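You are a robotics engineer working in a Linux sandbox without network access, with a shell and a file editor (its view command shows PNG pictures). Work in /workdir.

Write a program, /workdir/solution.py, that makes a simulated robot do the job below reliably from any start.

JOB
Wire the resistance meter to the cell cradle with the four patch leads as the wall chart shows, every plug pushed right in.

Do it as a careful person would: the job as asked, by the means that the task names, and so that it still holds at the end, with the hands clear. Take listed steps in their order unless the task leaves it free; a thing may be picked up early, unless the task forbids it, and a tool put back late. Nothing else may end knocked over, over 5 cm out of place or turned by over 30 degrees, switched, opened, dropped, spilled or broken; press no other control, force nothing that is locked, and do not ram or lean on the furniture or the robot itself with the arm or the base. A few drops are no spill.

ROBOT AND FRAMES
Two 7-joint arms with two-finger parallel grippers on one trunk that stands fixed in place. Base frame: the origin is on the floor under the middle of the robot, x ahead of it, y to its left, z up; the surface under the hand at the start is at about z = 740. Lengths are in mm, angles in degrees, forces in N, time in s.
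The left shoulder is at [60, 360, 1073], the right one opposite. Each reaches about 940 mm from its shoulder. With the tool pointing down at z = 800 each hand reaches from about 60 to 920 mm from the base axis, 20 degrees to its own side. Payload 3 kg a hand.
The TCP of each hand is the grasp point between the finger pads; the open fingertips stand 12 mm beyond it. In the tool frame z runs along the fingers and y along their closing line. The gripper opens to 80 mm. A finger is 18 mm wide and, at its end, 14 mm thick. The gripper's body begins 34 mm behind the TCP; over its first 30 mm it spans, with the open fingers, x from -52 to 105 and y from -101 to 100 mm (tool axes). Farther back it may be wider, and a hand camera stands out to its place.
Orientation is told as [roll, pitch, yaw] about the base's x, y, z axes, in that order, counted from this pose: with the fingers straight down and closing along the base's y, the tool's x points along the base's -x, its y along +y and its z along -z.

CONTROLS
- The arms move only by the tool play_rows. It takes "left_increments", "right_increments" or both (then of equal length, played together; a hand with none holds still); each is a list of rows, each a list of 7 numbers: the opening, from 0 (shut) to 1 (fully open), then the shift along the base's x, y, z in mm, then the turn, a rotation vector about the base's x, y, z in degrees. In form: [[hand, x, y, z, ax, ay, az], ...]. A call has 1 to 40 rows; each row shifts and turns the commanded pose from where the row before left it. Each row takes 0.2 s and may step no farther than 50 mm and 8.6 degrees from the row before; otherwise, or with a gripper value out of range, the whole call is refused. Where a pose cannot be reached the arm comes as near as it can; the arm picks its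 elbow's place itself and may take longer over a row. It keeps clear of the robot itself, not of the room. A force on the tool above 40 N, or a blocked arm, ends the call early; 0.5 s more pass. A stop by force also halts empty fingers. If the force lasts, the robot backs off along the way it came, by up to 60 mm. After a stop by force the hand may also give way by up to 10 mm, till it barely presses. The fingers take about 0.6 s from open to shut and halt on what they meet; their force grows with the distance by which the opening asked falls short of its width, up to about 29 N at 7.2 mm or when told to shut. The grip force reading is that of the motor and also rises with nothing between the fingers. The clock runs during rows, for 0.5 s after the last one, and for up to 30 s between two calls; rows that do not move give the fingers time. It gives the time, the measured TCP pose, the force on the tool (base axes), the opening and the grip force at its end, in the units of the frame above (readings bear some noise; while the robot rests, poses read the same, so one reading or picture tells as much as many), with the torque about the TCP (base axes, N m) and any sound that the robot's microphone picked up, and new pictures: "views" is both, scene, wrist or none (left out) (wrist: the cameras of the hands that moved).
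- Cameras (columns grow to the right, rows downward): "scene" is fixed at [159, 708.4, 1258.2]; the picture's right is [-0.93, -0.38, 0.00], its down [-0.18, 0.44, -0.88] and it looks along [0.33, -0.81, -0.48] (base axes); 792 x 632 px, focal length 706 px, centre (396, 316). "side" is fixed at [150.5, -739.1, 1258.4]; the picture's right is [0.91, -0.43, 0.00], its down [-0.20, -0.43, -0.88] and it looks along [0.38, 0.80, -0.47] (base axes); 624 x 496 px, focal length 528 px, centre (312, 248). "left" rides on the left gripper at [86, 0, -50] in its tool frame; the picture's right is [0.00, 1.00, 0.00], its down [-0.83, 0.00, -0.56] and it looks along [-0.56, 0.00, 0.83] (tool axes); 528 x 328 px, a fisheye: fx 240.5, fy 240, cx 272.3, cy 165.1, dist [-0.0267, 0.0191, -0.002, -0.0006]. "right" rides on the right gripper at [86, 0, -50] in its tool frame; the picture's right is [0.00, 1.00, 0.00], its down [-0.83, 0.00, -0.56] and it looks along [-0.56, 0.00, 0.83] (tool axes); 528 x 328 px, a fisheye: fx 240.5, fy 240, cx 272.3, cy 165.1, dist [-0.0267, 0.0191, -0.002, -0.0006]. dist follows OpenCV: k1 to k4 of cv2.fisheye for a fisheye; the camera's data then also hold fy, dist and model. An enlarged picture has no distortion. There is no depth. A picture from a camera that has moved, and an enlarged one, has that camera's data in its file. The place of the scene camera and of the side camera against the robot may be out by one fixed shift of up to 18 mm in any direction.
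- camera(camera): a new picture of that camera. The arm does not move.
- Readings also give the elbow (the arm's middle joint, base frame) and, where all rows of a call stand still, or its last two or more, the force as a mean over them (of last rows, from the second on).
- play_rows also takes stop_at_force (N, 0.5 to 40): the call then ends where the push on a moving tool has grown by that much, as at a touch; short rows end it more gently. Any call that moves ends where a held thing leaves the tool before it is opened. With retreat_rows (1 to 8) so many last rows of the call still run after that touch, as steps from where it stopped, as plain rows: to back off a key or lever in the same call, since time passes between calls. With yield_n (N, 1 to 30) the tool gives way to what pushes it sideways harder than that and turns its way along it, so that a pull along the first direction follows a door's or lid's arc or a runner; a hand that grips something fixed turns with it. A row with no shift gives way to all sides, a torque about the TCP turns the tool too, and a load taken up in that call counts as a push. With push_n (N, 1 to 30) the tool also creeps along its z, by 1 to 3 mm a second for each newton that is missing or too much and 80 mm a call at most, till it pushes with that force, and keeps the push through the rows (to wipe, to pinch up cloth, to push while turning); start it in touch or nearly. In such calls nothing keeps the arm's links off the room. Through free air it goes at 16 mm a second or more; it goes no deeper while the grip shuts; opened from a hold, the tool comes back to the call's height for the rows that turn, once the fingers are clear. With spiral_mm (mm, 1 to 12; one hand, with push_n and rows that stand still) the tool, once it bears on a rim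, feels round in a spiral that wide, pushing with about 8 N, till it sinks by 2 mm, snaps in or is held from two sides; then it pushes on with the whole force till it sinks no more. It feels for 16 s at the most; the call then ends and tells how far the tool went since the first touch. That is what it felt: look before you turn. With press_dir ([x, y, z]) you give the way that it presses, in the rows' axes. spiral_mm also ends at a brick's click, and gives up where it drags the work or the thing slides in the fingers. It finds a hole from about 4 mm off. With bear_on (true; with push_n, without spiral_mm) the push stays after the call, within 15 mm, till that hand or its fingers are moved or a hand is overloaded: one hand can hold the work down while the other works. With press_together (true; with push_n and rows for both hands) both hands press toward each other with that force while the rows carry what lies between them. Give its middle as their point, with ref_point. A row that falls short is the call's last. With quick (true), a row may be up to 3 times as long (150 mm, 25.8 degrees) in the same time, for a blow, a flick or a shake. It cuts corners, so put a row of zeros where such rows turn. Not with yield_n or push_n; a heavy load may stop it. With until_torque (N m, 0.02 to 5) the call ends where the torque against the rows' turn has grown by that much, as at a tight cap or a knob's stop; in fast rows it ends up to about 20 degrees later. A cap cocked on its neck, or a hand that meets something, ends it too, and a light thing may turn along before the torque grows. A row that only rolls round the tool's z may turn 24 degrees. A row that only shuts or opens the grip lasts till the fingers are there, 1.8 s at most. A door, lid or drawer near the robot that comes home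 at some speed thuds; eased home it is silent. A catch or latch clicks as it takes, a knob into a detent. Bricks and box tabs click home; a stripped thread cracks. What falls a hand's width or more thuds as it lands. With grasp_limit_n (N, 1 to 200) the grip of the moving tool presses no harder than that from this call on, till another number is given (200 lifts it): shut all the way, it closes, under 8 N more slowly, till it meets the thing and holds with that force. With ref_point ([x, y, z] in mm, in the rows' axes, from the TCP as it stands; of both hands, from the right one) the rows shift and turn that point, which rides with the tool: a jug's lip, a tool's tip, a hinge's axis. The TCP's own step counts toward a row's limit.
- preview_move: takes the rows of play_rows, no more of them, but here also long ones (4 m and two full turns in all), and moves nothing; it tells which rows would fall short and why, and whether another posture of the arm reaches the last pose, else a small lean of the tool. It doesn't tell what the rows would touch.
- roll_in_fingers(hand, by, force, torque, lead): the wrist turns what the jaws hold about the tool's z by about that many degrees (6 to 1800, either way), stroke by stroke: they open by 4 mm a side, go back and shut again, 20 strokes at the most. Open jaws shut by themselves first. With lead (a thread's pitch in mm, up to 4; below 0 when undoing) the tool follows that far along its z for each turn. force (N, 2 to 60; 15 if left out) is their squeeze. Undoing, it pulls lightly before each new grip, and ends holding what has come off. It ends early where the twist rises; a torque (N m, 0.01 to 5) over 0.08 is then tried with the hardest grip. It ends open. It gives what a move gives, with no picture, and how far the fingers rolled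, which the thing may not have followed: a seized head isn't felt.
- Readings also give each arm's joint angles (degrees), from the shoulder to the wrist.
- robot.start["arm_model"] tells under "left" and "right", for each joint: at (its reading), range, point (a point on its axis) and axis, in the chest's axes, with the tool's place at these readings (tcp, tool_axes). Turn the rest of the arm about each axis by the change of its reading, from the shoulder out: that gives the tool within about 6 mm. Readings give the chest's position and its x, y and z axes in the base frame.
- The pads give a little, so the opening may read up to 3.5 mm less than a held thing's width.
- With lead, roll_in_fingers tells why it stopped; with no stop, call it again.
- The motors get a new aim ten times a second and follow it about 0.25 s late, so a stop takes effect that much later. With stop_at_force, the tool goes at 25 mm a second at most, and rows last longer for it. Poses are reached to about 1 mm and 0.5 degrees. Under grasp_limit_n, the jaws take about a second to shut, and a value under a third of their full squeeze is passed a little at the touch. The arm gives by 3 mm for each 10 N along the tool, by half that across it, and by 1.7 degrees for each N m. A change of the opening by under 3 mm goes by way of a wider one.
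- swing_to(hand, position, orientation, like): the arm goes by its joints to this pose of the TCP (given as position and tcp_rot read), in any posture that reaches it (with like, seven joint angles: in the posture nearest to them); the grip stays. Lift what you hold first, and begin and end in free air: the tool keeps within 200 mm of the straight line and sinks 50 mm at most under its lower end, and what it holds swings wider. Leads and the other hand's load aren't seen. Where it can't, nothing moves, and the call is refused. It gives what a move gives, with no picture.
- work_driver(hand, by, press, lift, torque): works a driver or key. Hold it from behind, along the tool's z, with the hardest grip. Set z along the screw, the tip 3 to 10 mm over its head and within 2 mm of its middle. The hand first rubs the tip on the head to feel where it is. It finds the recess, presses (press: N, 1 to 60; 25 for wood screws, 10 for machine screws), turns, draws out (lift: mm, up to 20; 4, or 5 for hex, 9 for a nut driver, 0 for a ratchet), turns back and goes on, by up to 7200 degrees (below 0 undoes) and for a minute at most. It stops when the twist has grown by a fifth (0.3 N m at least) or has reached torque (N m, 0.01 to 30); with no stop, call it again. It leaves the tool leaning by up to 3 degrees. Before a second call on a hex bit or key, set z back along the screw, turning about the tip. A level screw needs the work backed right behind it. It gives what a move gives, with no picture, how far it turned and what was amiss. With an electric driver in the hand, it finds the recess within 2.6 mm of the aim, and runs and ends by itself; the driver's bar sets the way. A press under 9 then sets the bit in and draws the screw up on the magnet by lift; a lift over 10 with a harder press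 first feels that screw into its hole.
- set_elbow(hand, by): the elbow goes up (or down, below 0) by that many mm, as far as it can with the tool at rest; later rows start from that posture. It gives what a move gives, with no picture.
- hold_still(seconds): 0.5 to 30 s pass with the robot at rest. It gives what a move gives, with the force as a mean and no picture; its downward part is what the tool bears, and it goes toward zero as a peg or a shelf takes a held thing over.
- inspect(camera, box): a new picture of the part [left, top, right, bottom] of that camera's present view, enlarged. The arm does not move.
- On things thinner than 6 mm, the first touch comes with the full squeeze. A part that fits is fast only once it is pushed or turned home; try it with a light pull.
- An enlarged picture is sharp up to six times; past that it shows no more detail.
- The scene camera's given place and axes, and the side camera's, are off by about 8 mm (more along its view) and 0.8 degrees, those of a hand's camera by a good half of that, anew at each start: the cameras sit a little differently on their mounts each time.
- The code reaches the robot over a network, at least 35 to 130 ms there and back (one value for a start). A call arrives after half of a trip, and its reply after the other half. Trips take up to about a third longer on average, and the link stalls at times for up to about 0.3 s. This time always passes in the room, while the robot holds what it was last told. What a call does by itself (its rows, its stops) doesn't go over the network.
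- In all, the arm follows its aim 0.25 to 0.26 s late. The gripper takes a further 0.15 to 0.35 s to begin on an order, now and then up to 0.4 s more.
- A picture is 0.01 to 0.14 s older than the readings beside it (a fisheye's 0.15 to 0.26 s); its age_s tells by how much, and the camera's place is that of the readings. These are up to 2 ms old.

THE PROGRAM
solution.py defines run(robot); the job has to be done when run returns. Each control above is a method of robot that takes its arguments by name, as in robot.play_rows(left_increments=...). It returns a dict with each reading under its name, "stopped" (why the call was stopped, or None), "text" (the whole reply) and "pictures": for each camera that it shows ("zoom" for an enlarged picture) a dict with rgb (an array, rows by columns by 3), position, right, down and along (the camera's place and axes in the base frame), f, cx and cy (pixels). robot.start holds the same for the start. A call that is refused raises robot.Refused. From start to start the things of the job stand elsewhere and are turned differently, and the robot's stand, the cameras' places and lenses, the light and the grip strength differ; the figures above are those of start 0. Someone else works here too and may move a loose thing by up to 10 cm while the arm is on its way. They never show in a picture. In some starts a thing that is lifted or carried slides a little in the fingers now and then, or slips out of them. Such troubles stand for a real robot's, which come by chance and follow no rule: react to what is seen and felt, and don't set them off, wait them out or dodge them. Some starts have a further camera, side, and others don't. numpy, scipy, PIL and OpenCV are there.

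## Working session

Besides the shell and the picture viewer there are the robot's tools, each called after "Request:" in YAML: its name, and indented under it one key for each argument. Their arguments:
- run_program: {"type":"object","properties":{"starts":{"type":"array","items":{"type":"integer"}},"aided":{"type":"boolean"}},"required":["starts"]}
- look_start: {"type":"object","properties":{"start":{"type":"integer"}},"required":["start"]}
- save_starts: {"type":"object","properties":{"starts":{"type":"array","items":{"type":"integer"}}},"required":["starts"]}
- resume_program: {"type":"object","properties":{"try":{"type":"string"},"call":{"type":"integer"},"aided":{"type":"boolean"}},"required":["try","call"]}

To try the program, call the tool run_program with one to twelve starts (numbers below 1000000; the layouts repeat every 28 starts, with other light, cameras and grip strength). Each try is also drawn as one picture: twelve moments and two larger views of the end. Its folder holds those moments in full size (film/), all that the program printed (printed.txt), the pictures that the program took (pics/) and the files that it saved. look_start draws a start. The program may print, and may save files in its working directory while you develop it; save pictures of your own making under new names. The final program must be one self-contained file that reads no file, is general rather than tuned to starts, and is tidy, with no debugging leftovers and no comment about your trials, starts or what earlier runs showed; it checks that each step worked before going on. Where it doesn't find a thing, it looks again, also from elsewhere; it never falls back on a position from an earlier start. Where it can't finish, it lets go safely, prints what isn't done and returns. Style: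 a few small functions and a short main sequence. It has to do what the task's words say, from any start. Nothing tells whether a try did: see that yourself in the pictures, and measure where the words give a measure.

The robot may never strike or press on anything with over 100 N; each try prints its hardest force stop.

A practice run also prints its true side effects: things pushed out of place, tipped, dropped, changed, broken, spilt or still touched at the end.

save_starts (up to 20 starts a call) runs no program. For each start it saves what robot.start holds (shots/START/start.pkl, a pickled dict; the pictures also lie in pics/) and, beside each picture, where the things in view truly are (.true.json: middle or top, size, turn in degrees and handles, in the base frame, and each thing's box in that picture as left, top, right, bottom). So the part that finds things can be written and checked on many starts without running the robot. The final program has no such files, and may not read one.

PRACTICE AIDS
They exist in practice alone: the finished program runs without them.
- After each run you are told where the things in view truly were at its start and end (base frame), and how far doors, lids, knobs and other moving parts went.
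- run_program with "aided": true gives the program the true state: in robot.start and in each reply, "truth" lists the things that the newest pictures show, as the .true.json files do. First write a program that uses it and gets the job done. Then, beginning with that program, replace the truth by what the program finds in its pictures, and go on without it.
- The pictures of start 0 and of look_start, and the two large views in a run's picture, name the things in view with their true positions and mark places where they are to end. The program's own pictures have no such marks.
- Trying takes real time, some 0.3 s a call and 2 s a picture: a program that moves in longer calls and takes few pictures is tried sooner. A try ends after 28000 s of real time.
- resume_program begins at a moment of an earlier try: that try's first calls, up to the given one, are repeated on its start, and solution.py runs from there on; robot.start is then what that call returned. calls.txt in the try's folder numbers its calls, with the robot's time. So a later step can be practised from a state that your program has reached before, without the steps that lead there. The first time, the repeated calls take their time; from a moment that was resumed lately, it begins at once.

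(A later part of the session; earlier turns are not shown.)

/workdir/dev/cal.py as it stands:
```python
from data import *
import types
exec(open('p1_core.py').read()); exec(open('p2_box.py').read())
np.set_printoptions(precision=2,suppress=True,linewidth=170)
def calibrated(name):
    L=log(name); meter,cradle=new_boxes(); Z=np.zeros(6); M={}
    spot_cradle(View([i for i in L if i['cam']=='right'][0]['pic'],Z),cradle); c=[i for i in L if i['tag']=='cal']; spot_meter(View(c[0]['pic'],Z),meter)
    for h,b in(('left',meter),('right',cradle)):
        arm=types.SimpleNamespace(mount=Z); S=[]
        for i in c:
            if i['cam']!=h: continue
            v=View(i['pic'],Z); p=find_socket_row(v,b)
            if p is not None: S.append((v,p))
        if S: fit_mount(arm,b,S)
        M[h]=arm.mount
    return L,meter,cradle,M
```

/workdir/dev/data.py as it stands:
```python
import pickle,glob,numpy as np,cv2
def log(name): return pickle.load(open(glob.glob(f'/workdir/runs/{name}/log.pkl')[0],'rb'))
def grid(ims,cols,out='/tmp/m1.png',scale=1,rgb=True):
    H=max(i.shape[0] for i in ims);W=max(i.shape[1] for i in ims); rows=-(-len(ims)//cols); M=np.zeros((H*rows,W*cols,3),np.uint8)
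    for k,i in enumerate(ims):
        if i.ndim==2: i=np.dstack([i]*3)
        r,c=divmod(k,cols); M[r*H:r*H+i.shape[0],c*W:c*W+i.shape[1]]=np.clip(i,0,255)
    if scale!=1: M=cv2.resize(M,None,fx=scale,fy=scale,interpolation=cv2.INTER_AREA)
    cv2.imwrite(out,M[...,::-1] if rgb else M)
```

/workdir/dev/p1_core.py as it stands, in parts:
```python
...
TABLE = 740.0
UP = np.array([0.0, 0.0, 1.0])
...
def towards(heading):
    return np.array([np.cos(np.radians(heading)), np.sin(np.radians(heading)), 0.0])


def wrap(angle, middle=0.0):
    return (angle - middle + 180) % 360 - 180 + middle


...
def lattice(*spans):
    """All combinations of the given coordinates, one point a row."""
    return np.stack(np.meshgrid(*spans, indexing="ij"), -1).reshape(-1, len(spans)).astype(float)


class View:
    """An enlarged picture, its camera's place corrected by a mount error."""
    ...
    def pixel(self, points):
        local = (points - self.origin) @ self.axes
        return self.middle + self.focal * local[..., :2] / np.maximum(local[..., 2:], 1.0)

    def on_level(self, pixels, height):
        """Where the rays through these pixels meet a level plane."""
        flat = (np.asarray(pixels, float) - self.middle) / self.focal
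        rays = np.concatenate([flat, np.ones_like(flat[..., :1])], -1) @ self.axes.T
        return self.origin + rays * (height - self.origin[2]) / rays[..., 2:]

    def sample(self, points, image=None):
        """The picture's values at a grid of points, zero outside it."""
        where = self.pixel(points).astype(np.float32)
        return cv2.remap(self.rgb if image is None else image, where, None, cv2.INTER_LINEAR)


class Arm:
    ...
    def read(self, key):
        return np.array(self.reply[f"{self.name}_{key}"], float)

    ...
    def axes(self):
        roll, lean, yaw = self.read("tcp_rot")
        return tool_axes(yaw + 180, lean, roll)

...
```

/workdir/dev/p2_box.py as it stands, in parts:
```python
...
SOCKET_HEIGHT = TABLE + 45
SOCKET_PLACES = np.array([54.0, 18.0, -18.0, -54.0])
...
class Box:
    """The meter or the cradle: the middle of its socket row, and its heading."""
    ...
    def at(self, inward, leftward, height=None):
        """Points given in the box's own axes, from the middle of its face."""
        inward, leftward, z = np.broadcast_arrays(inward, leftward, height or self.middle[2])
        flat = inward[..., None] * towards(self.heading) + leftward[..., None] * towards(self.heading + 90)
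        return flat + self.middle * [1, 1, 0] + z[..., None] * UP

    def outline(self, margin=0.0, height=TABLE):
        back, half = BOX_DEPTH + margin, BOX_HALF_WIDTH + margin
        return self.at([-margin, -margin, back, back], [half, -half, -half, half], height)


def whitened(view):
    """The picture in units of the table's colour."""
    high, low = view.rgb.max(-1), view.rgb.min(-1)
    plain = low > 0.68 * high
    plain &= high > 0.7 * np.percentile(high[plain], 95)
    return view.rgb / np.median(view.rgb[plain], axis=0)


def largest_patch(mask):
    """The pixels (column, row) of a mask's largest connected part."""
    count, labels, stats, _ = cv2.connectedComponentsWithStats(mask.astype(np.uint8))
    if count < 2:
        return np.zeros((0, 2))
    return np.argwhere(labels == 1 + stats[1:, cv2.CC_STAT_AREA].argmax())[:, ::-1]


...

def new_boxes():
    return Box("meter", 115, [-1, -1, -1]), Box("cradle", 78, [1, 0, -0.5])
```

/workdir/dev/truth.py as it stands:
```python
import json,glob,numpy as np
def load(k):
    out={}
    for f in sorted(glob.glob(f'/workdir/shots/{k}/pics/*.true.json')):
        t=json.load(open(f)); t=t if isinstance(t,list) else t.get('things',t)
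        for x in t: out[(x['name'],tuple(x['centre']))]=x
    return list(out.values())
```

View /tmp/m1.png

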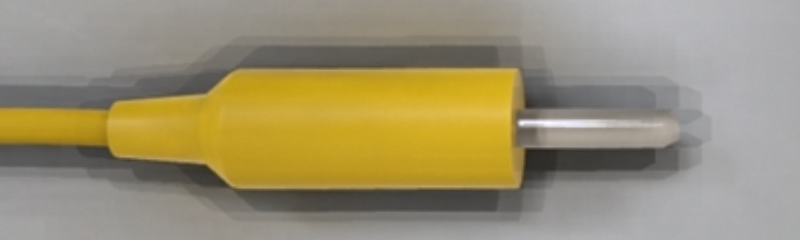

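```bash
cd /workdir/dev; cat > p3_see.py <<'E'


# -------------------------------------------------------- bench and leads

COLOURS = ("black", "blue", "yellow", "red")
CHROMA = {"red": (0.63, 0.03), "yellow": (0.18, 0.64), "blue": (-0.16, -0.39)}
PLUG_HEIGHT = TABLE + 6
PIN_LENGTH = 16.0
PLUG_SHAPE = ([-40.1, -40.0, -31.0, -28.0, 0.0], [1.9, 2.7, 3.3, 5.9, 5.9])
MAP_CORNER, MAP_SIZE = np.array([100, -700]), (800, 1400)


def paint(chart, corners, value):
    """Fill the hull of some places on a map of the bench, one cell a mm."""
    cells = np.round(np.asarray(corners)[:, :2] - MAP_CORNER)[:, ::-1].astype(np.int32)
    cv2.fillConvexPoly(chart, cv2.convexHull(np.ascontiguousarray(cells)), value)


def look_up(chart, points):
    cells = np.clip(points[..., :2] - MAP_CORNER, 0, np.subtract(MAP_SIZE, 1)).round().astype(int)
    return chart[cells[..., 0], cells[..., 1]]


class Bench:
    """What is known of the bench: its top, the parts tray, the boxes, the plugs set in."""

    def __init__(self):
        self.boxes = {"left": Box("meter", 115, [-1, -1, -1]), "right": Box("cradle", 78, [1, 0, -0.5])}
        self.top = np.zeros(MAP_SIZE, np.uint8)
        self.tray = np.zeros(MAP_SIZE, np.uint8)
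        self.plugged = set()

    def learn_surface(self, views):
        """Map the table's top and the pink tray on it."""
        corners = []
        for view in views:
            white = cv2.blur(whitened(view), (3, 3))
            plain = (white.min(-1) > 0.6) & (white.min(-1) > 0.87 * white.max(-1))
            plain = cv2.morphologyEx(plain.astype(np.uint8), cv2.MORPH_OPEN, np.ones((3, 3)))
            plain = cv2.morphologyEx(plain, cv2.MORPH_CLOSE, np.ones((9, 9)))
            corners += list(view.on_level(largest_patch(plain), TABLE))
            red, green, blue = white.transpose(2, 0, 1)
            pink = (red > 1.35 * green) & (blue > 1.08 * green) & (green > 0.2)
            tray = largest_patch(cv2.morphologyEx(pink.astype(np.uint8), cv2.MORPH_OPEN, np.ones((5, 5))))
            if len(tray) > 300:
                edge = view.on_level(tray, TABLE)[:, 1].max() + 4
                paint(self.tray, lattice([100, 900], [-700, edge]), 1)
        paint(self.top, corners, 1)

    def socket(self, hand, colour):
        """How far to the left of its box's middle a lead's socket is."""
        return SOCKET_PLACES[WIRING[colour][hand]]

    def heights(self):
        """A map of how high things stand."""
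        chart = np.where(self.tray, TABLE + 58, 0).astype(np.float32)
        meter, cradle = self.boxes["left"], self.boxes["right"]
        paint(chart, meter.at([98, 98, 125, 125], [130, -380, -380, 130]), TABLE + 25)
        for hand, colour in self.plugged:
            place = self.socket(hand, colour)
            paint(chart, self.boxes[hand].at([0, 0, -45, -45], place + np.array([7, -7, -7, 7])), SOCKET_HEIGHT + 7)
        for box in (meter, cradle):
            paint(chart, box.outline(2), box.top)
        paint(chart, cradle.at([28, 28, 72, 72], [62, -62, -62, 62]), TABLE + 112)
        return chart

    def open_top(self, view):
        """The pixels of a view that show the table's top or what lies loose on it."""
        places = view.on_level(np.indices(view.rgb.shape[1::-1]).T, TABLE + 2)
        seen = look_up(self.top & ~self.tray, places)
        solids = [np.r_[box.outline(2), box.outline(2, box.top + 1)] for box in self.boxes.values()]
        solids.append(self.boxes["right"].at(*lattice([28, 72], [-62, 62]).T, TABLE + 112))
        for hand, colour in self.plugged:
            inward, aside, up = lattice([0, -45], [-8, 8], [-8, 8]).T
            solids.append(self.boxes[hand].at(inward, self.socket(hand, colour) + aside) + up[:, None] * UP)
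        for solid in solids:
            if ((solid - view.origin) @ view.axes[:, 2]).min() > 5:
                cv2.fillConvexPoly(seen, cv2.convexHull(view.pixel(solid).round().astype(np.int32)), 0)
        return seen


def colour_masks(view):
    """For each lead, how surely each pixel has its colour."""
    white = whitened(view)
    chroma = white[..., :2] - white[..., 1:]
    masks = {"black": np.clip((0.42 - white.max(-1)) / 0.14, 0, 1) * (np.abs(chroma).max(-1) < 0.08)}
    for colour, (a, b) in CHROMA.items():
        along, aside = (chroma @ [[a, -b], [b, a]] / (a * a + b * b)).transpose(2, 0, 1)
        masks[colour] = np.clip((along - 0.15) / 0.3, 0, 1) * (np.abs(aside) < 0.45 * along)
    return {colour: mask.astype(np.float32) for colour, mask in masks.items()}


def plug_scores(view, mask, guesses, height):
    """How well a level plug fits the mask at each guess (x, y of the barrel's front, heading)."""
    along, aside = lattice(np.arange(-43.5, 6), np.arange(-9.5, 10)).T
    inside = np.clip(np.interp(along, *PLUG_SHAPE) - np.abs(aside) + 0.5, 0, 1) * (along < 0)
    weights = (2 * inside - 1) / inside.sum()
    turn = np.exp(1j * np.radians(guesses[:, 2:]))
    flat = guesses[:, :1] + 1j * guesses[:, 1:2] + turn * (along + 1j * aside)
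    return view.sample(np.dstack([flat.real, flat.imag, np.full(flat.shape, height)]), mask) @ weights


def match_plug(view, mask, guesses, height=PLUG_HEIGHT):
    """The best plug pose starting from the guesses, and its score."""
    for size in (2.0, 1.0, 1.0, 0.5, 0.25, 0.0):
        scores = plug_scores(view, mask, guesses, height)
        best = guesses[scores.argmax()]
        guesses = best + size * lattice([-1, 0, 1], [-1, 0, 1], [-4, -2, 0, 2, 4])
    return best, scores.max()


def find_plugs(view, mask):
    """All plugs in a lead's mask, as (pose, score)."""
    pixel_size = (view.origin[2] - PLUG_HEIGHT) / view.focal
    thick = cv2.GaussianBlur(mask, (0, 0), 3.5 / pixel_size)
    found = []
    for _ in range(5):
        row, column = np.unravel_index(thick.argmax(), thick.shape)
        if thick[row, column] < 0.55:
            break
        cv2.circle(thick, (int(column), int(row)), int(24 / pixel_size), 0, -1)
        spot = view.on_level([column, row], PLUG_HEIGHT)
        guesses = [[*(spot + ahead * towards(heading))[:2], heading]
                   for heading in range(-180, 180, 10) for ahead in range(4, 25, 4)]
        pose, score = match_plug(view, mask, np.array(guesses))
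        if score > 0.4:
            found.append((pose, score))
    return found


class Sight:
    """The loose leads as some views show them."""

    def __init__(self, views, bench):
        self.layers = []
        for view in views:
            seen = bench.open_top(view)
            self.layers.append((view, {c: mask * seen for c, mask in colour_masks(view).items()}))

    def plugs(self, colour):
        """The poses of a lead's loose plugs, the surest first."""
        found = [plug for view, masks in self.layers for plug in find_plugs(view, masks[colour])]
        poses = []
        for pose, _ in sorted(found, key=lambda plug: -plug[1]):
            if all(np.linalg.norm(pose[:2] - other[:2]) > 35 for other in poses):
                poses.append(pose)
        return poses

    def cover(self, colours, points):
        """How surely each point is covered by one of these leads."""
        return np.max([view.sample(points.reshape(1, -1, 3), masks[colour])[0]
                       for view, masks in self.layers for colour in colours], axis=0)


def plug_outline(pose, girth, eye):
    """Points on a plug's outline as seen from the eye, with their outward directions.

    The pose is the barrel's front (x, y, z), its heading and its upward pitch.
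    """
    axis = towards(pose[3]) * np.cos(np.radians(pose[4])) + UP * np.sin(np.radians(pose[4]))
    ahead = (eye - pose[:3]) @ axis
    facing = eye - pose[:3] - ahead * axis
    distance = np.linalg.norm(facing)
    facing /= distance
    points, normals = [], []
    for side in (np.cross(axis, facing), np.cross(facing, axis)):
        for along in (-1, -2, -3, -4, -5, -29.5, -30, -30.5, -33, -35, -37, -39):
            behind, radius, before = np.interp(along + np.array([-0.1, 0, 0.1]), *PLUG_SHAPE) * girth
            slope = (before - behind) / 0.2
            cosine = np.clip((radius + slope * (ahead - along)) / distance, -1, 1)
            out = cosine * facing + np.sqrt(1 - cosine ** 2) * side
            points.append(pose[:3] + along * axis + radius * out)
            normals.append(out - slope * axis)
        for aside in (0.55, 0.65, 0.75):
            points.append(pose[:3] + 5.9 * girth * (aside * side - np.sqrt(1 - aside ** 2) * facing))
            normals.append(axis)
        points.append(pose[:3] - 40 * axis + 2.7 * girth * (0.85 * side + 0.53 * facing))
        normals.append(-axis)
    return np.array(points), np.array(normals)


def fit_plug(view, pose, girth, freedom):
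    """Fit a plug's pose and girth to the edges in a close view, each as free as given."""
    picture = np.sqrt(whitened(view))
    start = values = np.r_[pose, girth]
    for reach in (16, 8, 4, 3):
        points, normals = plug_outline(values[:5], values[5], view.origin)
        pixels = view.pixel(points)
        ways = view.pixel(points + 0.1 * normals) - pixels
        ways /= np.linalg.norm(ways, axis=1, keepdims=True)
        steps = np.arange(-reach, reach + 0.1, 0.5)
        lines = (pixels[:, None] + steps[:, None] * ways[:, None]).astype(np.float32)
        profiles = cv2.remap(cv2.GaussianBlur(picture, (0, 0), 1), lines, None, cv2.INTER_LINEAR)
        change = np.linalg.norm(np.gradient(profiles, axis=1), axis=2)
        peaks = np.maximum(change - 0.7 * change.max(1, keepdims=True), 0) + 1e-9
        edges = pixels + (peaks @ steps / peaks.sum(1))[:, None] * ways

        def misses(trial):
            drawn = view.pixel(plug_outline(trial[:5], trial[5], view.origin)[0])
            return np.r_[((drawn - edges) * ways).sum(1), (trial - start) / freedom]

        fit = least_squares(misses, values, loss="cauchy", f_scale=reach / 6, x_scale=freedom)
        values = fit.x
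    return values[:5], values[5], np.median(np.abs(fit.fun[:-6]))
E
python3 - <<'E'
s=open('/workdir/dev/p2_box.py').read(); s=s[:s.index('\n\ndef new_boxes')]; open('/workdir/dev/p2_box.py','w').write(s)
s=open('/workdir/dev/cal.py').read()
s=s.replace("exec(open('p2_box.py').read())","exec(open('p2_box.py').read()); exec(open('p3_see.py').read())").replace("meter,cradle=new_boxes()","B=Bench(); meter,cradle=B.boxes.values()").replace("return L,meter,cradle,M","return L,B,M")
open('/workdir/dev/cal.py','w').write(s)
E
cat > t4.py <<'E'
from cal import *
from truth import load
import time
ims=[]
for k in (29,34,35,36,40,45):
    L,B,M=calibrated(f'010_start{k}'); V=[View(i['pic'],M[i['cam']]) for i in L[:2]]; t=time.time(); B.learn_surface(V); S=Sight(V,B); T=load(k%28)
    out=[]
    for c in COLOURS:
        tr=[x for x in T if x['name']==c+' banana plug']; P=S.plugs(c); e=[]
        for p in P:
            m=p[:2]-11*towards(p[2])[:2]; x=min(tr,key=lambda x:np.linalg.norm(x['centre'][:2]-m)); e.append('%.1f/%.0f'%(np.linalg.norm(x['centre'][:2]-m),wrap(p[2]-x['yaw']-(90 if x['centre'][1]>0 else -90))))
        sc=[round(float(s),2) for v,m in S.layers for _,s in find_plugs(v,m[c])]
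        out.append(f'{c} {e} {sc}')
    print(k,round(time.time()-t,1),*out)
    X,Y=np.mgrid[640:200:-1.5,520:-520:-1.5]; P=np.dstack([X,Y,X*0+743]); im=np.where((Y>0)[...,None],V[0].sample(P),V[1].sample(P))*.5
    im[look_up(B.top&~B.tray,P)==0]*=.4
    for c,col in zip(COLOURS,((255,255,255),(0,100,255),(255,255,0),(255,0,0))):
        m=np.max([v.sample(P,q[c]) for v,q in S.layers],0)[...,None]; im=im*(1-m)+m*col
    ims.append(im)
    for i in L:
        if i['tag']=='hover':
            v=View(i['pic'],M[i['cam']]); s=Sight([v],B); tcp=np.array(i['last'][i['cam']+'_position'])
            c,p=min(((c,p) for c in COLOURS for p in s.plugs(c)),key=lambda cp:np.linalg.norm(cp[1][:2]-tcp[:2]))
            x=min([x for x in T if x['name']==c+' banana plug'],key=lambda x:np.linalg.norm(x['centre'][:2]-p[:2]))
            q,g,r=fit_plug(v,np.r_[p[:2],746,p[2],0],1,np.array([5,5,.01,5,.01,.1]))
            print('    ',c,p[:2]-11*towards(p[2])[:2]-x['centre'][:2],round(wrap(p[2]-x['yaw']-(90 if x['centre'][1]>0 else -90)),1),'fit',q[[0,1,3]]-p,'girth %.3f res %.2f'%(g,r))
grid(ims,2)
E
python3 t4.py
```

```text
29 2.6 black [] [] blue ['1.9/-0', '2.9/-1', '253.9/164', '48.1/0', '224.1/-20', '87.4/178'] [0.81, 0.61, 0.45, 0.44, 0.43, 0.75, 0.66, 0.44, 0.44, 0.43] yellow ['2.9/-2', '3.3/2'] [0.62, 0.53, 0.65] red ['0.9/-2', '3.0/-0', '19.6/176'] [0.77, 0.58, 0.84, 0.61]
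     black [ 1.71 -2.45] -2.0 fit [-1.33  2.13 -0.53] girth 1.400 res 0.58
     yellow [  1.43 -13.99] -179.0 fit [ 0.25  4.38 -2.74] girth 0.843 res 1.26
     black [1.65 0.87] -1.0 fit [-0.14  1.01  0.54] girth 0.953 res 0.38
     blue [ 2.48 14.59] -179.5 fit [ 0.2  -6.1   3.22] girth 1.032 res 0.71
     red [0.09 1.87] -3.5 fit [ 2.29 -0.64  2.95] girth 1.023 res 0.21
34 2.3 black [] [] blue ['2.4/-0', '0.3/-0', '109.0/13', '201.3/172'] [0.83, 0.64, 0.43, 0.43, 0.49, 0.79, 0.54, 0.42] yellow ['2.3/-0', '1.4/-2', '255.2/173'] [0.74, 0.58, 0.46, 0.64, 0.52, 0.49] red ['2.1/0', '2.4/0', '68.8/6'] [0.78, 0.6, 0.73, 0.58, 0.49]
     black [0.11 0.02] -0.5 fit [-1.   -0.57  1.28] girth 0.940 res 0.30
     yellow [ -2.29 -13.25] 179.5 fit [ 0.33  4.52 -4.39] girth 0.988 res 0.86
     black [ 0.08 -0.34] -0.5 fit [-0.79  0.56 -0.11] girth 0.939 res 0.51
     blue [-0.24 -0.16] 0.0 fit [ 0.36  0.04 -0.05] girth 0.978 res 0.32
     red [ 0.19 -0.73] 0.0 fit [-0.05  0.68  0.03] girth 0.954 res 0.28
35 2.3 black [] [] blue ['1.5/0', '1.2/-0', '178.7/-141', '128.1/-136', '249.7/5', '105.8/48', '63.0/175'] [0.79, 0.67, 0.44, 0.43, 0.44, 0.8, 0.62, 0.44, 0.43, 0.45] yellow ['1.5/-0', '2.6/0'] [0.74, 0.58, 0.7, 0.57] red ['1.4/-0', '2.0/0', '14.1/-180'] [0.81, 0.61, 0.77]
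     black [ 3.77 -3.33] -6.0 fit [-0.09 -0.56  0.09] girth 1.395 res 0.36
     yellow [-0.8  -0.28] -1.0 fit [ 0.01 -0.02  0.3 ] girth 1.001 res 0.14
     black [-0.04  0.9 ] 1.0 fit [-1.21  0.53 -4.75] girth 0.964 res 1.05
     blue [ 4.19 14.75] 179.5 fit [-3.84 -5.03 -2.59] girth 1.269 res 1.02
     red [-0.85  0.24] 0.5 fit [ 0.16  0.56 -0.2 ] girth 0.954 res 0.25
36 2.2 black [] [] blue ['2.1/-8', '1.4/1', '250.8/166', '51.5/2', '221.6/-18'] [0.75, 0.6, 0.44, 0.46, 0.41, 0.81, 0.63] yellow ['2.0/0', '2.2/2', '36.2/-2'] [0.58, 0.52, 0.54, 0.63, 0.51] red ['1.6/0', '2.1/0'] [0.74, 0.58, 0.79, 0.59]
     black [2.79 0.  ] 0.5 fit [-0.72 -0.33  0.31] girth 0.970 res 0.55
     yellow [2.18 1.24] 0.5 fit [-0.03 -0.22  0.09] girth 1.023 res 0.24
     black [-0.25  0.68] 1.5 fit [-1.01 -0.01 -0.88] girth 0.949 res 0.30
     blue [-3.78 14.31] 173.0 fit [ 3.15 -6.66 -2.04] girth 0.723 res 0.67
     red [-0.78 15.22] -178.5 fit [-0.16 -5.44  3.87] girth 0.980 res 1.02
40 2.9 black [] [] blue ['2.8/0', '2.0/0'] [0.77, 0.57, 0.79, 0.61] yellow ['0.5/-2', '2.0/0'] [0.61, 0.52, 0.62, 0.52] red ['1.6/-2', '3.2/0'] [0.8, 0.67, 0.61, 0.78, 0.64]
     black [  0.34 -12.92] 172.5 fit [1.52 2.75 2.45] girth 0.952 res 0.91
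     yellow [  1.53 -15.27] -180.0 fit [-0.61  3.33 -6.47] girth 0.629 res 1.50
45 2.9 black [] [] blue ['2.2/0', '1.7/1', '94.0/-0', '174.5/175', '64.1/-180'] [0.75, 0.58, 0.79, 0.66, 0.48, 0.42, 0.45] yellow ['0.4/-1', '3.7/1'] [0.68, 0.62, 0.58, 0.68] red ['1.2/-1', '3.2/0'] [0.76, 0.59, 0.77, 0.58]
     black [ 0.64 -0.91] -1.5 fit [-0.91  1.4   1.55] girth 0.965 res 0.33
     yellow [-0.37  0.41] 0.5 fit [ 0.12 -0.16 -0.14] girth 1.000 res 0.16
     black [0.35 0.24] 0.0 fit [-0.46 -0.52  0.24] girth 0.951 res 0.26
     blue [-0.08 -0.18] 0.5 fit [2.13 1.17 0.96] girth 1.330 res 0.59
     red [ 0.77 13.21] 179.0 fit [-0.96 -4.93  5.32] girth 0.965 res 0.74
```

View /tmp/m1.png

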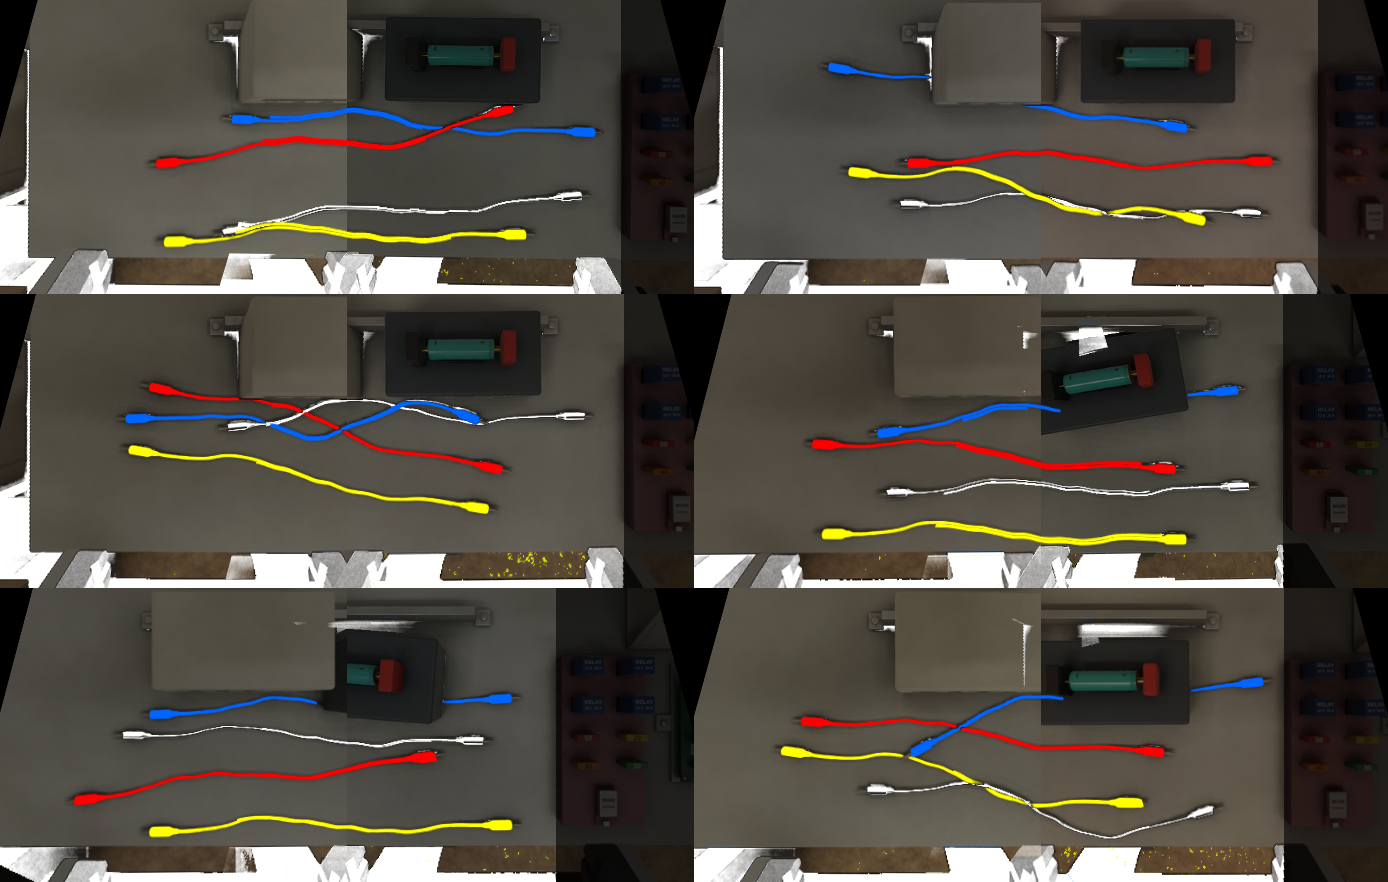

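```bash
cd /workdir/dev; python3 - <<'E'
s=open('p3_see.py').read()
a=s.index('class Bench:'); b=s.index('    def socket(self')
s=s[:a]+'''class Bench:
    """What is known of the bench: the boxes, the free table top, the plugs set in."""

    def __init__(self):
        self.boxes = {"left": Box("meter", 115, [-1, -1, -1]), "right": Box("cradle", 78, [1, 0, -0.5])}
        self.front, self.left, self.right = 0.0, 700.0, -700.0
        self.plugged = set()

    def learn_edges(self, left_view, right_view):
        """Find the table's front and left edges, and where the pink parts tray begins."""
        white = cv2.blur(whitened(left_view), (3, 3))
        plain = (white.min(-1) > 0.6) & (white.min(-1) > 0.87 * white.max(-1))
        plain = cv2.morphologyEx(plain.astype(np.uint8), cv2.MORPH_CLOSE, np.ones((9, 9)))
        x, y = np.mgrid[150:450, 50:560]
        table = left_view.sample(np.dstack([x, y, np.full(x.shape, TABLE)]), plain) > 0
        self.front = np.median([x[~column, 0].max(initial=150) for column in table.T[:250]])
        self.left = np.median([y[0, 200:][~row].min(initial=560) for row in table[-80:, 200:]])
        red, green, blue = cv2.blur(whitened(right_view), (3, 3)).transpose(2, 0, 1)
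        pink = (red > 1.35 * green) & (blue > 1.08 * green) & (green > 0.2)
        tray = largest_patch(cv2.morphologyEx(pink.astype(np.uint8), cv2.MORPH_OPEN, np.ones((5, 5))))
        if len(tray) > 300:
            self.right = right_view.on_level(tray, TABLE)[:, 1].max() + 4

    def holds(self, points, margin=0.0):
        """Whether points are over the free table top."""
        x, y = points[..., 0], points[..., 1]
        back = self.boxes["left"].middle[0] + BOX_DEPTH - 4
        return (x > self.front + margin) & (x < back) & (y < self.left - margin) & (y > self.right + margin)

'''+s[b:]
s=s.replace("chart = np.where(self.tray, TABLE + 58, 0).astype(np.float32)","chart = np.zeros(MAP_SIZE, np.float32)\n        paint(chart, lattice([100, 900], [-700, self.right]), TABLE + 58)")
s=s.replace("seen = look_up(self.top & ~self.tray, places)","seen = self.holds(places, 4).astype(np.uint8)")
s=s.replace("np.clip((along - 0.15) / 0.3, 0, 1)","np.clip((along - 0.22) / 0.4, 0, 1)")
a=s.index("        guesses = [[*(spot"); b=s.index("        if score > 0.4")
s=s[:a]+'''        guesses = np.array([[*(spot + ahead * towards(heading))[:2], heading]
                            for heading in range(-180, 180, 10) for ahead in range(4, 25, 4)])
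        first = match_plug(view, mask, guesses)
        second = match_plug(view, mask, guesses[np.abs(wrap(guesses[:, 2] - first[0][2])) > 120])
        pose, score = max(first, second, key=lambda plug: plug[1])
'''+s[b:]
s=s.replace("if score > 0.4","if score > 0.45")
open('p3_see.py','w').write(s)
s=open('t4.py').read()
s=s.replace("B.learn_surface(V)","B.learn_edges(*V); print(B.front,B.left,B.right)").replace("look_up(B.top&~B.tray,P)==0","~B.holds(P)")
s=s.replace("""            q,g,r=fit_plug(v,np.r_[p[:2],746,p[2],0],1,np.array([5,5,.01,5,.01,.1]))\n""","").replace(""",'fit',q[[0,1,3]]-p,'girth %.3f res %.2f'%(g,r))""",",round(float(plug_scores(v,s.layers[0][1][c],p[None],746)[0]),2),end='')").replace("print('    ',c,","print(' ',c,").replace("    ims.append(im)\n","    ims.append(im)\n").replace("    L,B,M=","    print(); L,B,M=")
open('t4.py','w').write(s)
E
python3 t4.py
```

```text
251.0 480.0 -411.76132070892623
29 2.6 black ['4.6/-6', '2.7/-1'] [0.66, 0.58] blue ['1.5/0', '2.8/0'] [0.86, 0.63, 0.82, 0.68] yellow ['3.2/-2', '2.5/1'] [0.73, 0.57, 0.76, 0.58] red ['1.0/-2', '2.7/-0'] [0.83, 0.86]
  black [ 1.71 -2.45] -2.0 0.53  yellow [1.01 0.83] 0.0 0.96  black [1.65 0.87] -1.0 0.87  blue [ 1.94 -0.32] -0.5 0.96  red [1.25 1.06] -1.0 0.75
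250.0 480.0 -415.438227283869
34 3.1 black ['1.5/-1', '2.6/-5'] [0.6, 0.62] blue ['2.2/0', '0.1/-0', '14.2/-180'] [0.87, 0.64, 0.85] yellow ['2.1/-0', '0.8/-2', '15.1/-180'] [0.82, 0.61, 0.76] red ['1.8/0', '2.2/-0'] [0.84, 0.61, 0.81, 0.64]
  black [0.11 0.02] -0.5 0.69  yellow [ -2.72 -14.5 ] 178.0 0.65  black [ 0.08 -0.34] -0.5 0.87  blue [-0.14 -0.21] 0.5 0.93  red [ 0.19 -0.41] 0.0 0.96
252.0 478.0 -415.2309427976307
35 1.8 black ['2.2/0', '3.4/-7'] [0.52, 0.63, 0.63] blue ['1.5/0', '0.8/-0'] [0.84, 0.86, 0.65] yellow ['1.3/-0', '2.2/0'] [0.82, 0.8] red ['0.6/-0', '1.8/0'] [0.86, 0.65, 0.84]
  black [ 3.77 -3.33] -6.0 0.54  yellow [-0.92 -0.3 ] -1.0 0.97  black [-0.04  0.9 ] 1.0 0.64  blue [-1.3   0.99] 1.0 0.94  red [-0.79  0.31] 0.5 0.97
251.0 522.0 -364.328325865936
36 2.8 black ['333.9/-176', '3.9/-4', '2.5/0'] [0.65, 0.68, 0.61, 0.62] blue ['2.1/-8', '1.1/0'] [0.83, 0.58, 0.86, 0.63] yellow ['2.2/-1', '1.4/2'] [0.71, 0.56, 0.74] red ['1.5/0', '1.8/0'] [0.82, 0.61, 0.85, 0.62]
  black [2.79 0.  ] 0.5 0.69  yellow [1.92 1.02] 0.5 0.96  black [-0.25  0.68] 1.5 0.73  blue [-2.21 -0.5 ] -8.5 0.96  red [-1.43  0.54] 0.5 0.97
251.0 535.5 -313.95667665460866
40 3.0 black ['1.1/0', '3.8/-1'] [0.74, 0.66, 0.66] blue ['2.9/0', '1.3/0'] [0.84, 0.67, 0.85, 0.67] yellow ['1.4/0', '1.2/-1'] [0.74, 0.73] red ['3.4/0', '2.4/1'] [0.84, 0.76, 0.62, 0.62, 0.84, 0.59]
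  black [ 1.35 -0.41] -0.5 0.72  yellow [  1.07 -14.73] 178.5 0.66
249.0 529.0 -364.9511352471304
45 4.1 black ['3.7/-6', '2.6/2', '320.1/167'] [0.67, 0.48, 0.65] blue ['2.1/0', '1.7/2'] [0.83, 0.85, 0.68] yellow ['0.4/-0', '2.9/1'] [0.78, 0.71, 0.6, 0.8] red ['0.8/-1', '2.7/0'] [0.83, 0.64, 0.84]
  black [ 0.64 -0.91] -1.5 0.72  yellow [-0.42  0.39] 0.5 0.96  black [0.35 0.24] 0.0 0.74  blue [-0.14 -0.04] 0.0 0.97  red [-0.79 -0.57] 0.0 0.96
```

```bash
cd /workdir/dev; cat > t5.py <<'E'
from cal import *
from truth import load
ims=[];ms=[];pr=[]
for k in (29,34,35,36,45):
    L,B,M=calibrated(f'010_start{k}'); T=load(k%28)
    for i in [i for i in L if i['tag']=='hover'][0:3:2]:
        v=View(i['pic'],M[i['cam']]); tcp=np.array(i['last'][i['cam']+'_position'])
        x=min([x for x in T if x['name']=='black banana plug'],key=lambda x:np.linalg.norm(x['centre'][:2]-tcp[:2])); h=x['yaw']+(90 if x['centre'][1]>0 else -90)
        a,b=np.mgrid[34:-40:-.25,18:-18:-.25]; P=np.array(x['centre'])+a[...,None]*towards(h)+b[...,None]*towards(h+90)
        w=v.sample(P,whitened(v)); ims.append(w*330); ms.append(v.sample(P,colour_masks(v)['black'])*255)
        print(k,(100*w.max(-1)[110:190].mean(0)[16:130:5]).round().astype(int))
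grid(ims+ms,10)
E
python3 t5.py
```

```text
29 [ 93  80  71 102 104  52  23  47  24  28  42  37  26  26  26  25  34  30  33  62  90  97 100]
29 [94 82 74 59 43 47 20 20 21 24 26 31 25 22 28 63 73 82 87 89 92 95 96]
34 [ 72  69  65  63  50  44  48  22  27  42  40  26  26  25  24  31  37  41  65  92  98 100 102]
34 [95 92 88 84 69 51 41 45 22 23 23 25 25 30 26 23 30 58 61 72 80 84 86]
35 [97 94 88 77 76 74 29 27 41 45 29 26 24 23 22 31 27 28 42 68 67 67 87]
35 [100  98  95  89  63  43  37  36  23  22  23  26  30  52  47  28  28  72  74  78  85  91  93]
36 [85 82 80 77 72 68 58 48 52 25 27 38 36 27 26 25 23 27 27 31 54 72 89]
36 [97 95 95 91 68 43 38 34 23 22 23 25 28 41 32 25 27 79 75 79 86 94 96]
45 [80 79 77 75 68 50 47 27 23 32 40 27 25 26 24 24 39 32 52 68 80 82 85]
45 [98 96 89 87 79 55 40 31 21 24 26 28 37 38 27 25 57 66 75 85 89 93 95]
```

View /tmp/m1.png

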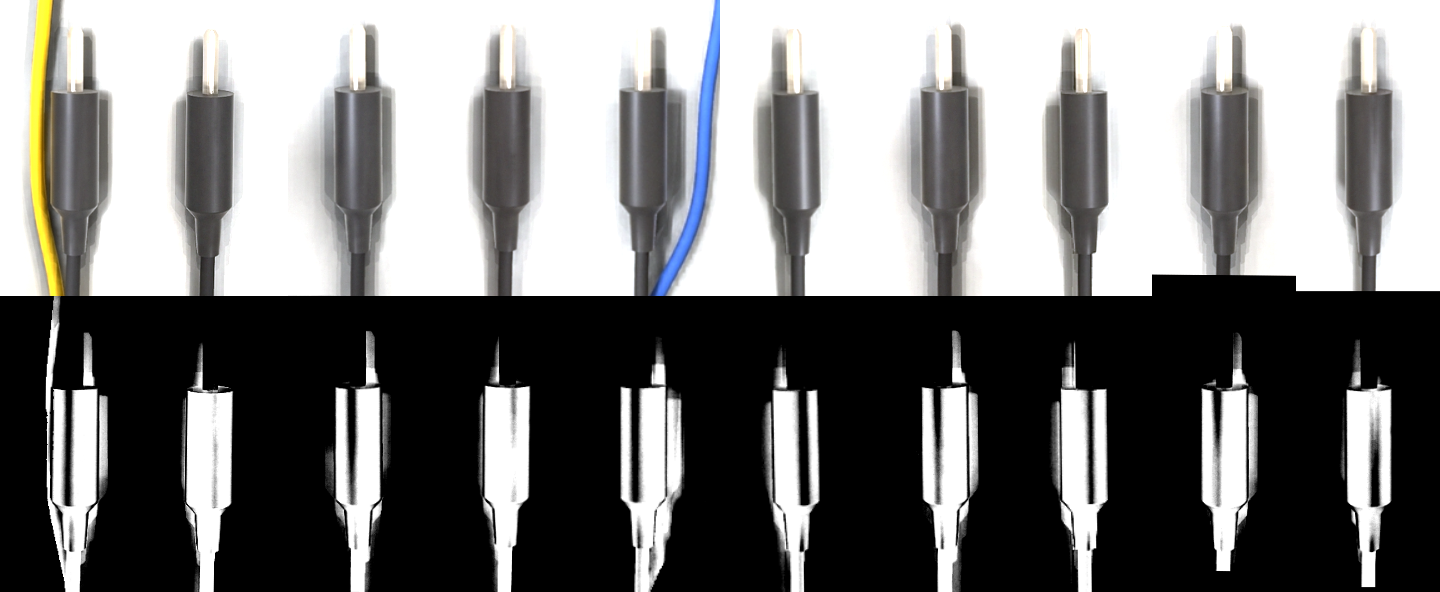

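```bash
cd /workdir/dev; python3 - <<'E'
s=open('p3_see.py').read()
a=s.index('def colour_masks'); b=s.index('def match_plug')
s=s[:a]+'''def colour_masks(view):
    """For each lead, how surely each pixel has its colour; below zero on shiny pins."""
    white = whitened(view)
    chroma, light = white[..., :2] - white[..., 1:], white.max(-1)
    per_mm = view.focal / (view.origin[2] - PLUG_HEIGHT)

    def without_streaks(width):
        return cv2.morphologyEx(light, cv2.MORPH_OPEN, np.ones((int(width * per_mm) | 1,) * 2))

    grey = np.abs(chroma).max(-1) < 0.05 + 0.1 * light
    masks = {"black": np.clip((0.42 - without_streaks(3)) / 0.14, 0, 1) * grey * (light < 0.6)}
    for colour, (a, b) in CHROMA.items():
        along, aside = (chroma @ [[a, -b], [b, a]] / (a * a + b * b)).transpose(2, 0, 1)
        masks[colour] = np.clip((along - 0.22) / 0.4, 0, 1) * (np.abs(aside) < 0.45 * along)
    shine = np.clip((light - without_streaks(7) - 0.1) / 0.25, 0, 1) * (light > 0.55) * (white.min(-1) > 0.7 * light)
    return {colour: np.float32(mask - 0.5 * shine) for colour, mask in masks.items()}


def plug_scores(view, mask, guesses, height):
    """How well a level plug fits the mask at each guess (x, y of the barrel's front, heading)."""
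    along, aside = lattice(np.arange(-43.5, 14), np.arange(-9.5, 10)).T
    inside = np.clip(np.interp(along, *PLUG_SHAPE) - np.abs(aside) + 0.5, 0, 1) * (along < 0)
    pin = (along > 0) & (np.abs(aside) < 2)
    weights = (inside - 0.7 * (1 - inside) * (along < 5) - 3 * pin) / inside.sum()
    turn = np.exp(1j * np.radians(guesses[:, 2:]))
    flat = guesses[:, :1] + 1j * guesses[:, 1:2] + turn * (along + 1j * aside)
    return view.sample(np.dstack([flat.real, flat.imag, np.full(flat.shape, height)]), mask) @ weights


'''+s[b:]
s=s.replace("if all(np.linalg.norm(pose[:2] - other[:2]) > 35 for other in poses):","if all(np.linalg.norm(on_plug(pose, 14) - on_plug(other, 14)) > 20 for other in poses):")
s=s.replace('''def match_plug(''','''def on_plug(pose, back):
    """The point on a lying plug's axis that far behind the barrel's front."""
    return np.r_[pose[:2], PLUG_HEIGHT] - back * towards(pose[2])


def match_plug(''')
s=s.replace("back = self.boxes[\"left\"].middle[0] + BOX_DEPTH - 4","back = self.boxes[\"left\"].middle[0] + BOX_DEPTH - 10")
s=s.replace("if score > 0.45","if score > 0.55")
open('p3_see.py','w').write(s)
E
python3 t4.py
```

```text
251.0 480.0 -411.76132070892623
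29 1.4 black ['2.3/2', '2.3/-2'] [0.8, 0.76, 0.77] blue ['1.9/0', '3.2/0'] [0.96, 0.55, 0.9] yellow ['2.7/-2', '3.4/1'] [0.79, 0.57, 0.9] red ['0.7/-2', '3.2/0'] [0.9, 0.93]
  black [1. 0.] 0.0 0.93  yellow [1.01 1.08] 0.0 1.14  black [1.86 0.58] -1.0 1.01  blue [ 1.94 -0.32] -0.5 1.07  red [1.25 1.06] -1.0 0.75
250.0 480.0 -415.438227283869
34 1.5 black ['0.8/1', '1.6/-2'] [0.74, 0.71] blue ['2.8/0', '0.6/0'] [0.96, 0.56, 0.92] yellow ['2.5/0', '1.5/-1'] [0.89, 0.82] red ['2.2/1', '2.7/-1'] [0.96, 0.87, 0.61]
  black [-0.19  0.37] 0.5 0.95  yellow [-0.49  0.82] -0.5 1.08  black [-0.36 -0.63] -1.5 1.04  blue [-0.2  -0.24] -0.5 1.01  red [-0.06 -0.41] 0.0 1.05
252.0 478.0 -415.2309427976307
35 1.5 black ['0.1/1', '2.2/-1'] [0.78, 0.78, 0.78] blue ['1.6/1', '1.6/0'] [0.95, 1.02, 0.6] yellow ['2.5/-0', '2.0/0'] [0.88, 0.9] red ['1.6/-0', '2.3/0'] [0.98, 0.63, 0.92]
  black [-0.31  0.44] 2.5 0.79  yellow [-0.97 -0.36] -1.0 1.09  black [-0.42 -0.72] 1.5 0.82  blue [-1.14  0.77] 1.5 1.12  red [-0.89  0.35] 0.0 1.05
251.0 522.0 -364.328325865936
36 1.9 black ['2.9/-2', '1.6/2'] [0.7, 0.91] blue ['2.4/-8', '1.9/0'] [0.94, 0.97, 0.64] yellow ['2.6/-1', '2.1/2'] [0.77, 0.8] red ['1.8/0', '2.5/0'] [0.89, 0.97, 0.61]
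  black [2.35 0.38] 1.0 0.98  yellow [2.08 1.02] 0.0 1.14  black [-0.59  0.28] 0.0 0.96  blue [-1.78 -0.67] -7.5 1.04  red [-1.58  0.53] 0.0 1.04
251.0 535.5 -313.95667665460866
40 1.6 black ['3.5/-2', '1.2/0'] [0.85, 0.89] blue ['3.0/0', '2.1/0'] [0.88, 0.62, 0.95, 0.57] yellow ['0.9/-1', '2.1/1'] [0.79, 0.85] red ['3.0/-0', '3.6/0'] [0.86, 0.8, 0.94]
  black [ 0.86 -0.4 ] 0.5 0.93  yellow [1.04 0.42] 0.0 1.14
249.0 529.0 -364.9511352471304
45 1.7 black ['1.2/-0', '2.7/-6'] [0.7, 0.73] blue ['2.0/1', '2.8/0'] [0.98, 0.93, 0.56] yellow ['0.3/-0', '3.7/1'] [0.83, 0.77, 0.58, 0.85] red ['1.2/-1', '3.8/1'] [0.9, 0.61, 0.9]
  black [0.29 0.49] 0.0 1.02  yellow [-0.42  0.39] 0.5 1.07  black [ 0.24 -0.33] 0.0 1.01  blue [-0.14 -0.04] 0.0 1.07  red [-0.69 -0.32] -0.5 1.03
```

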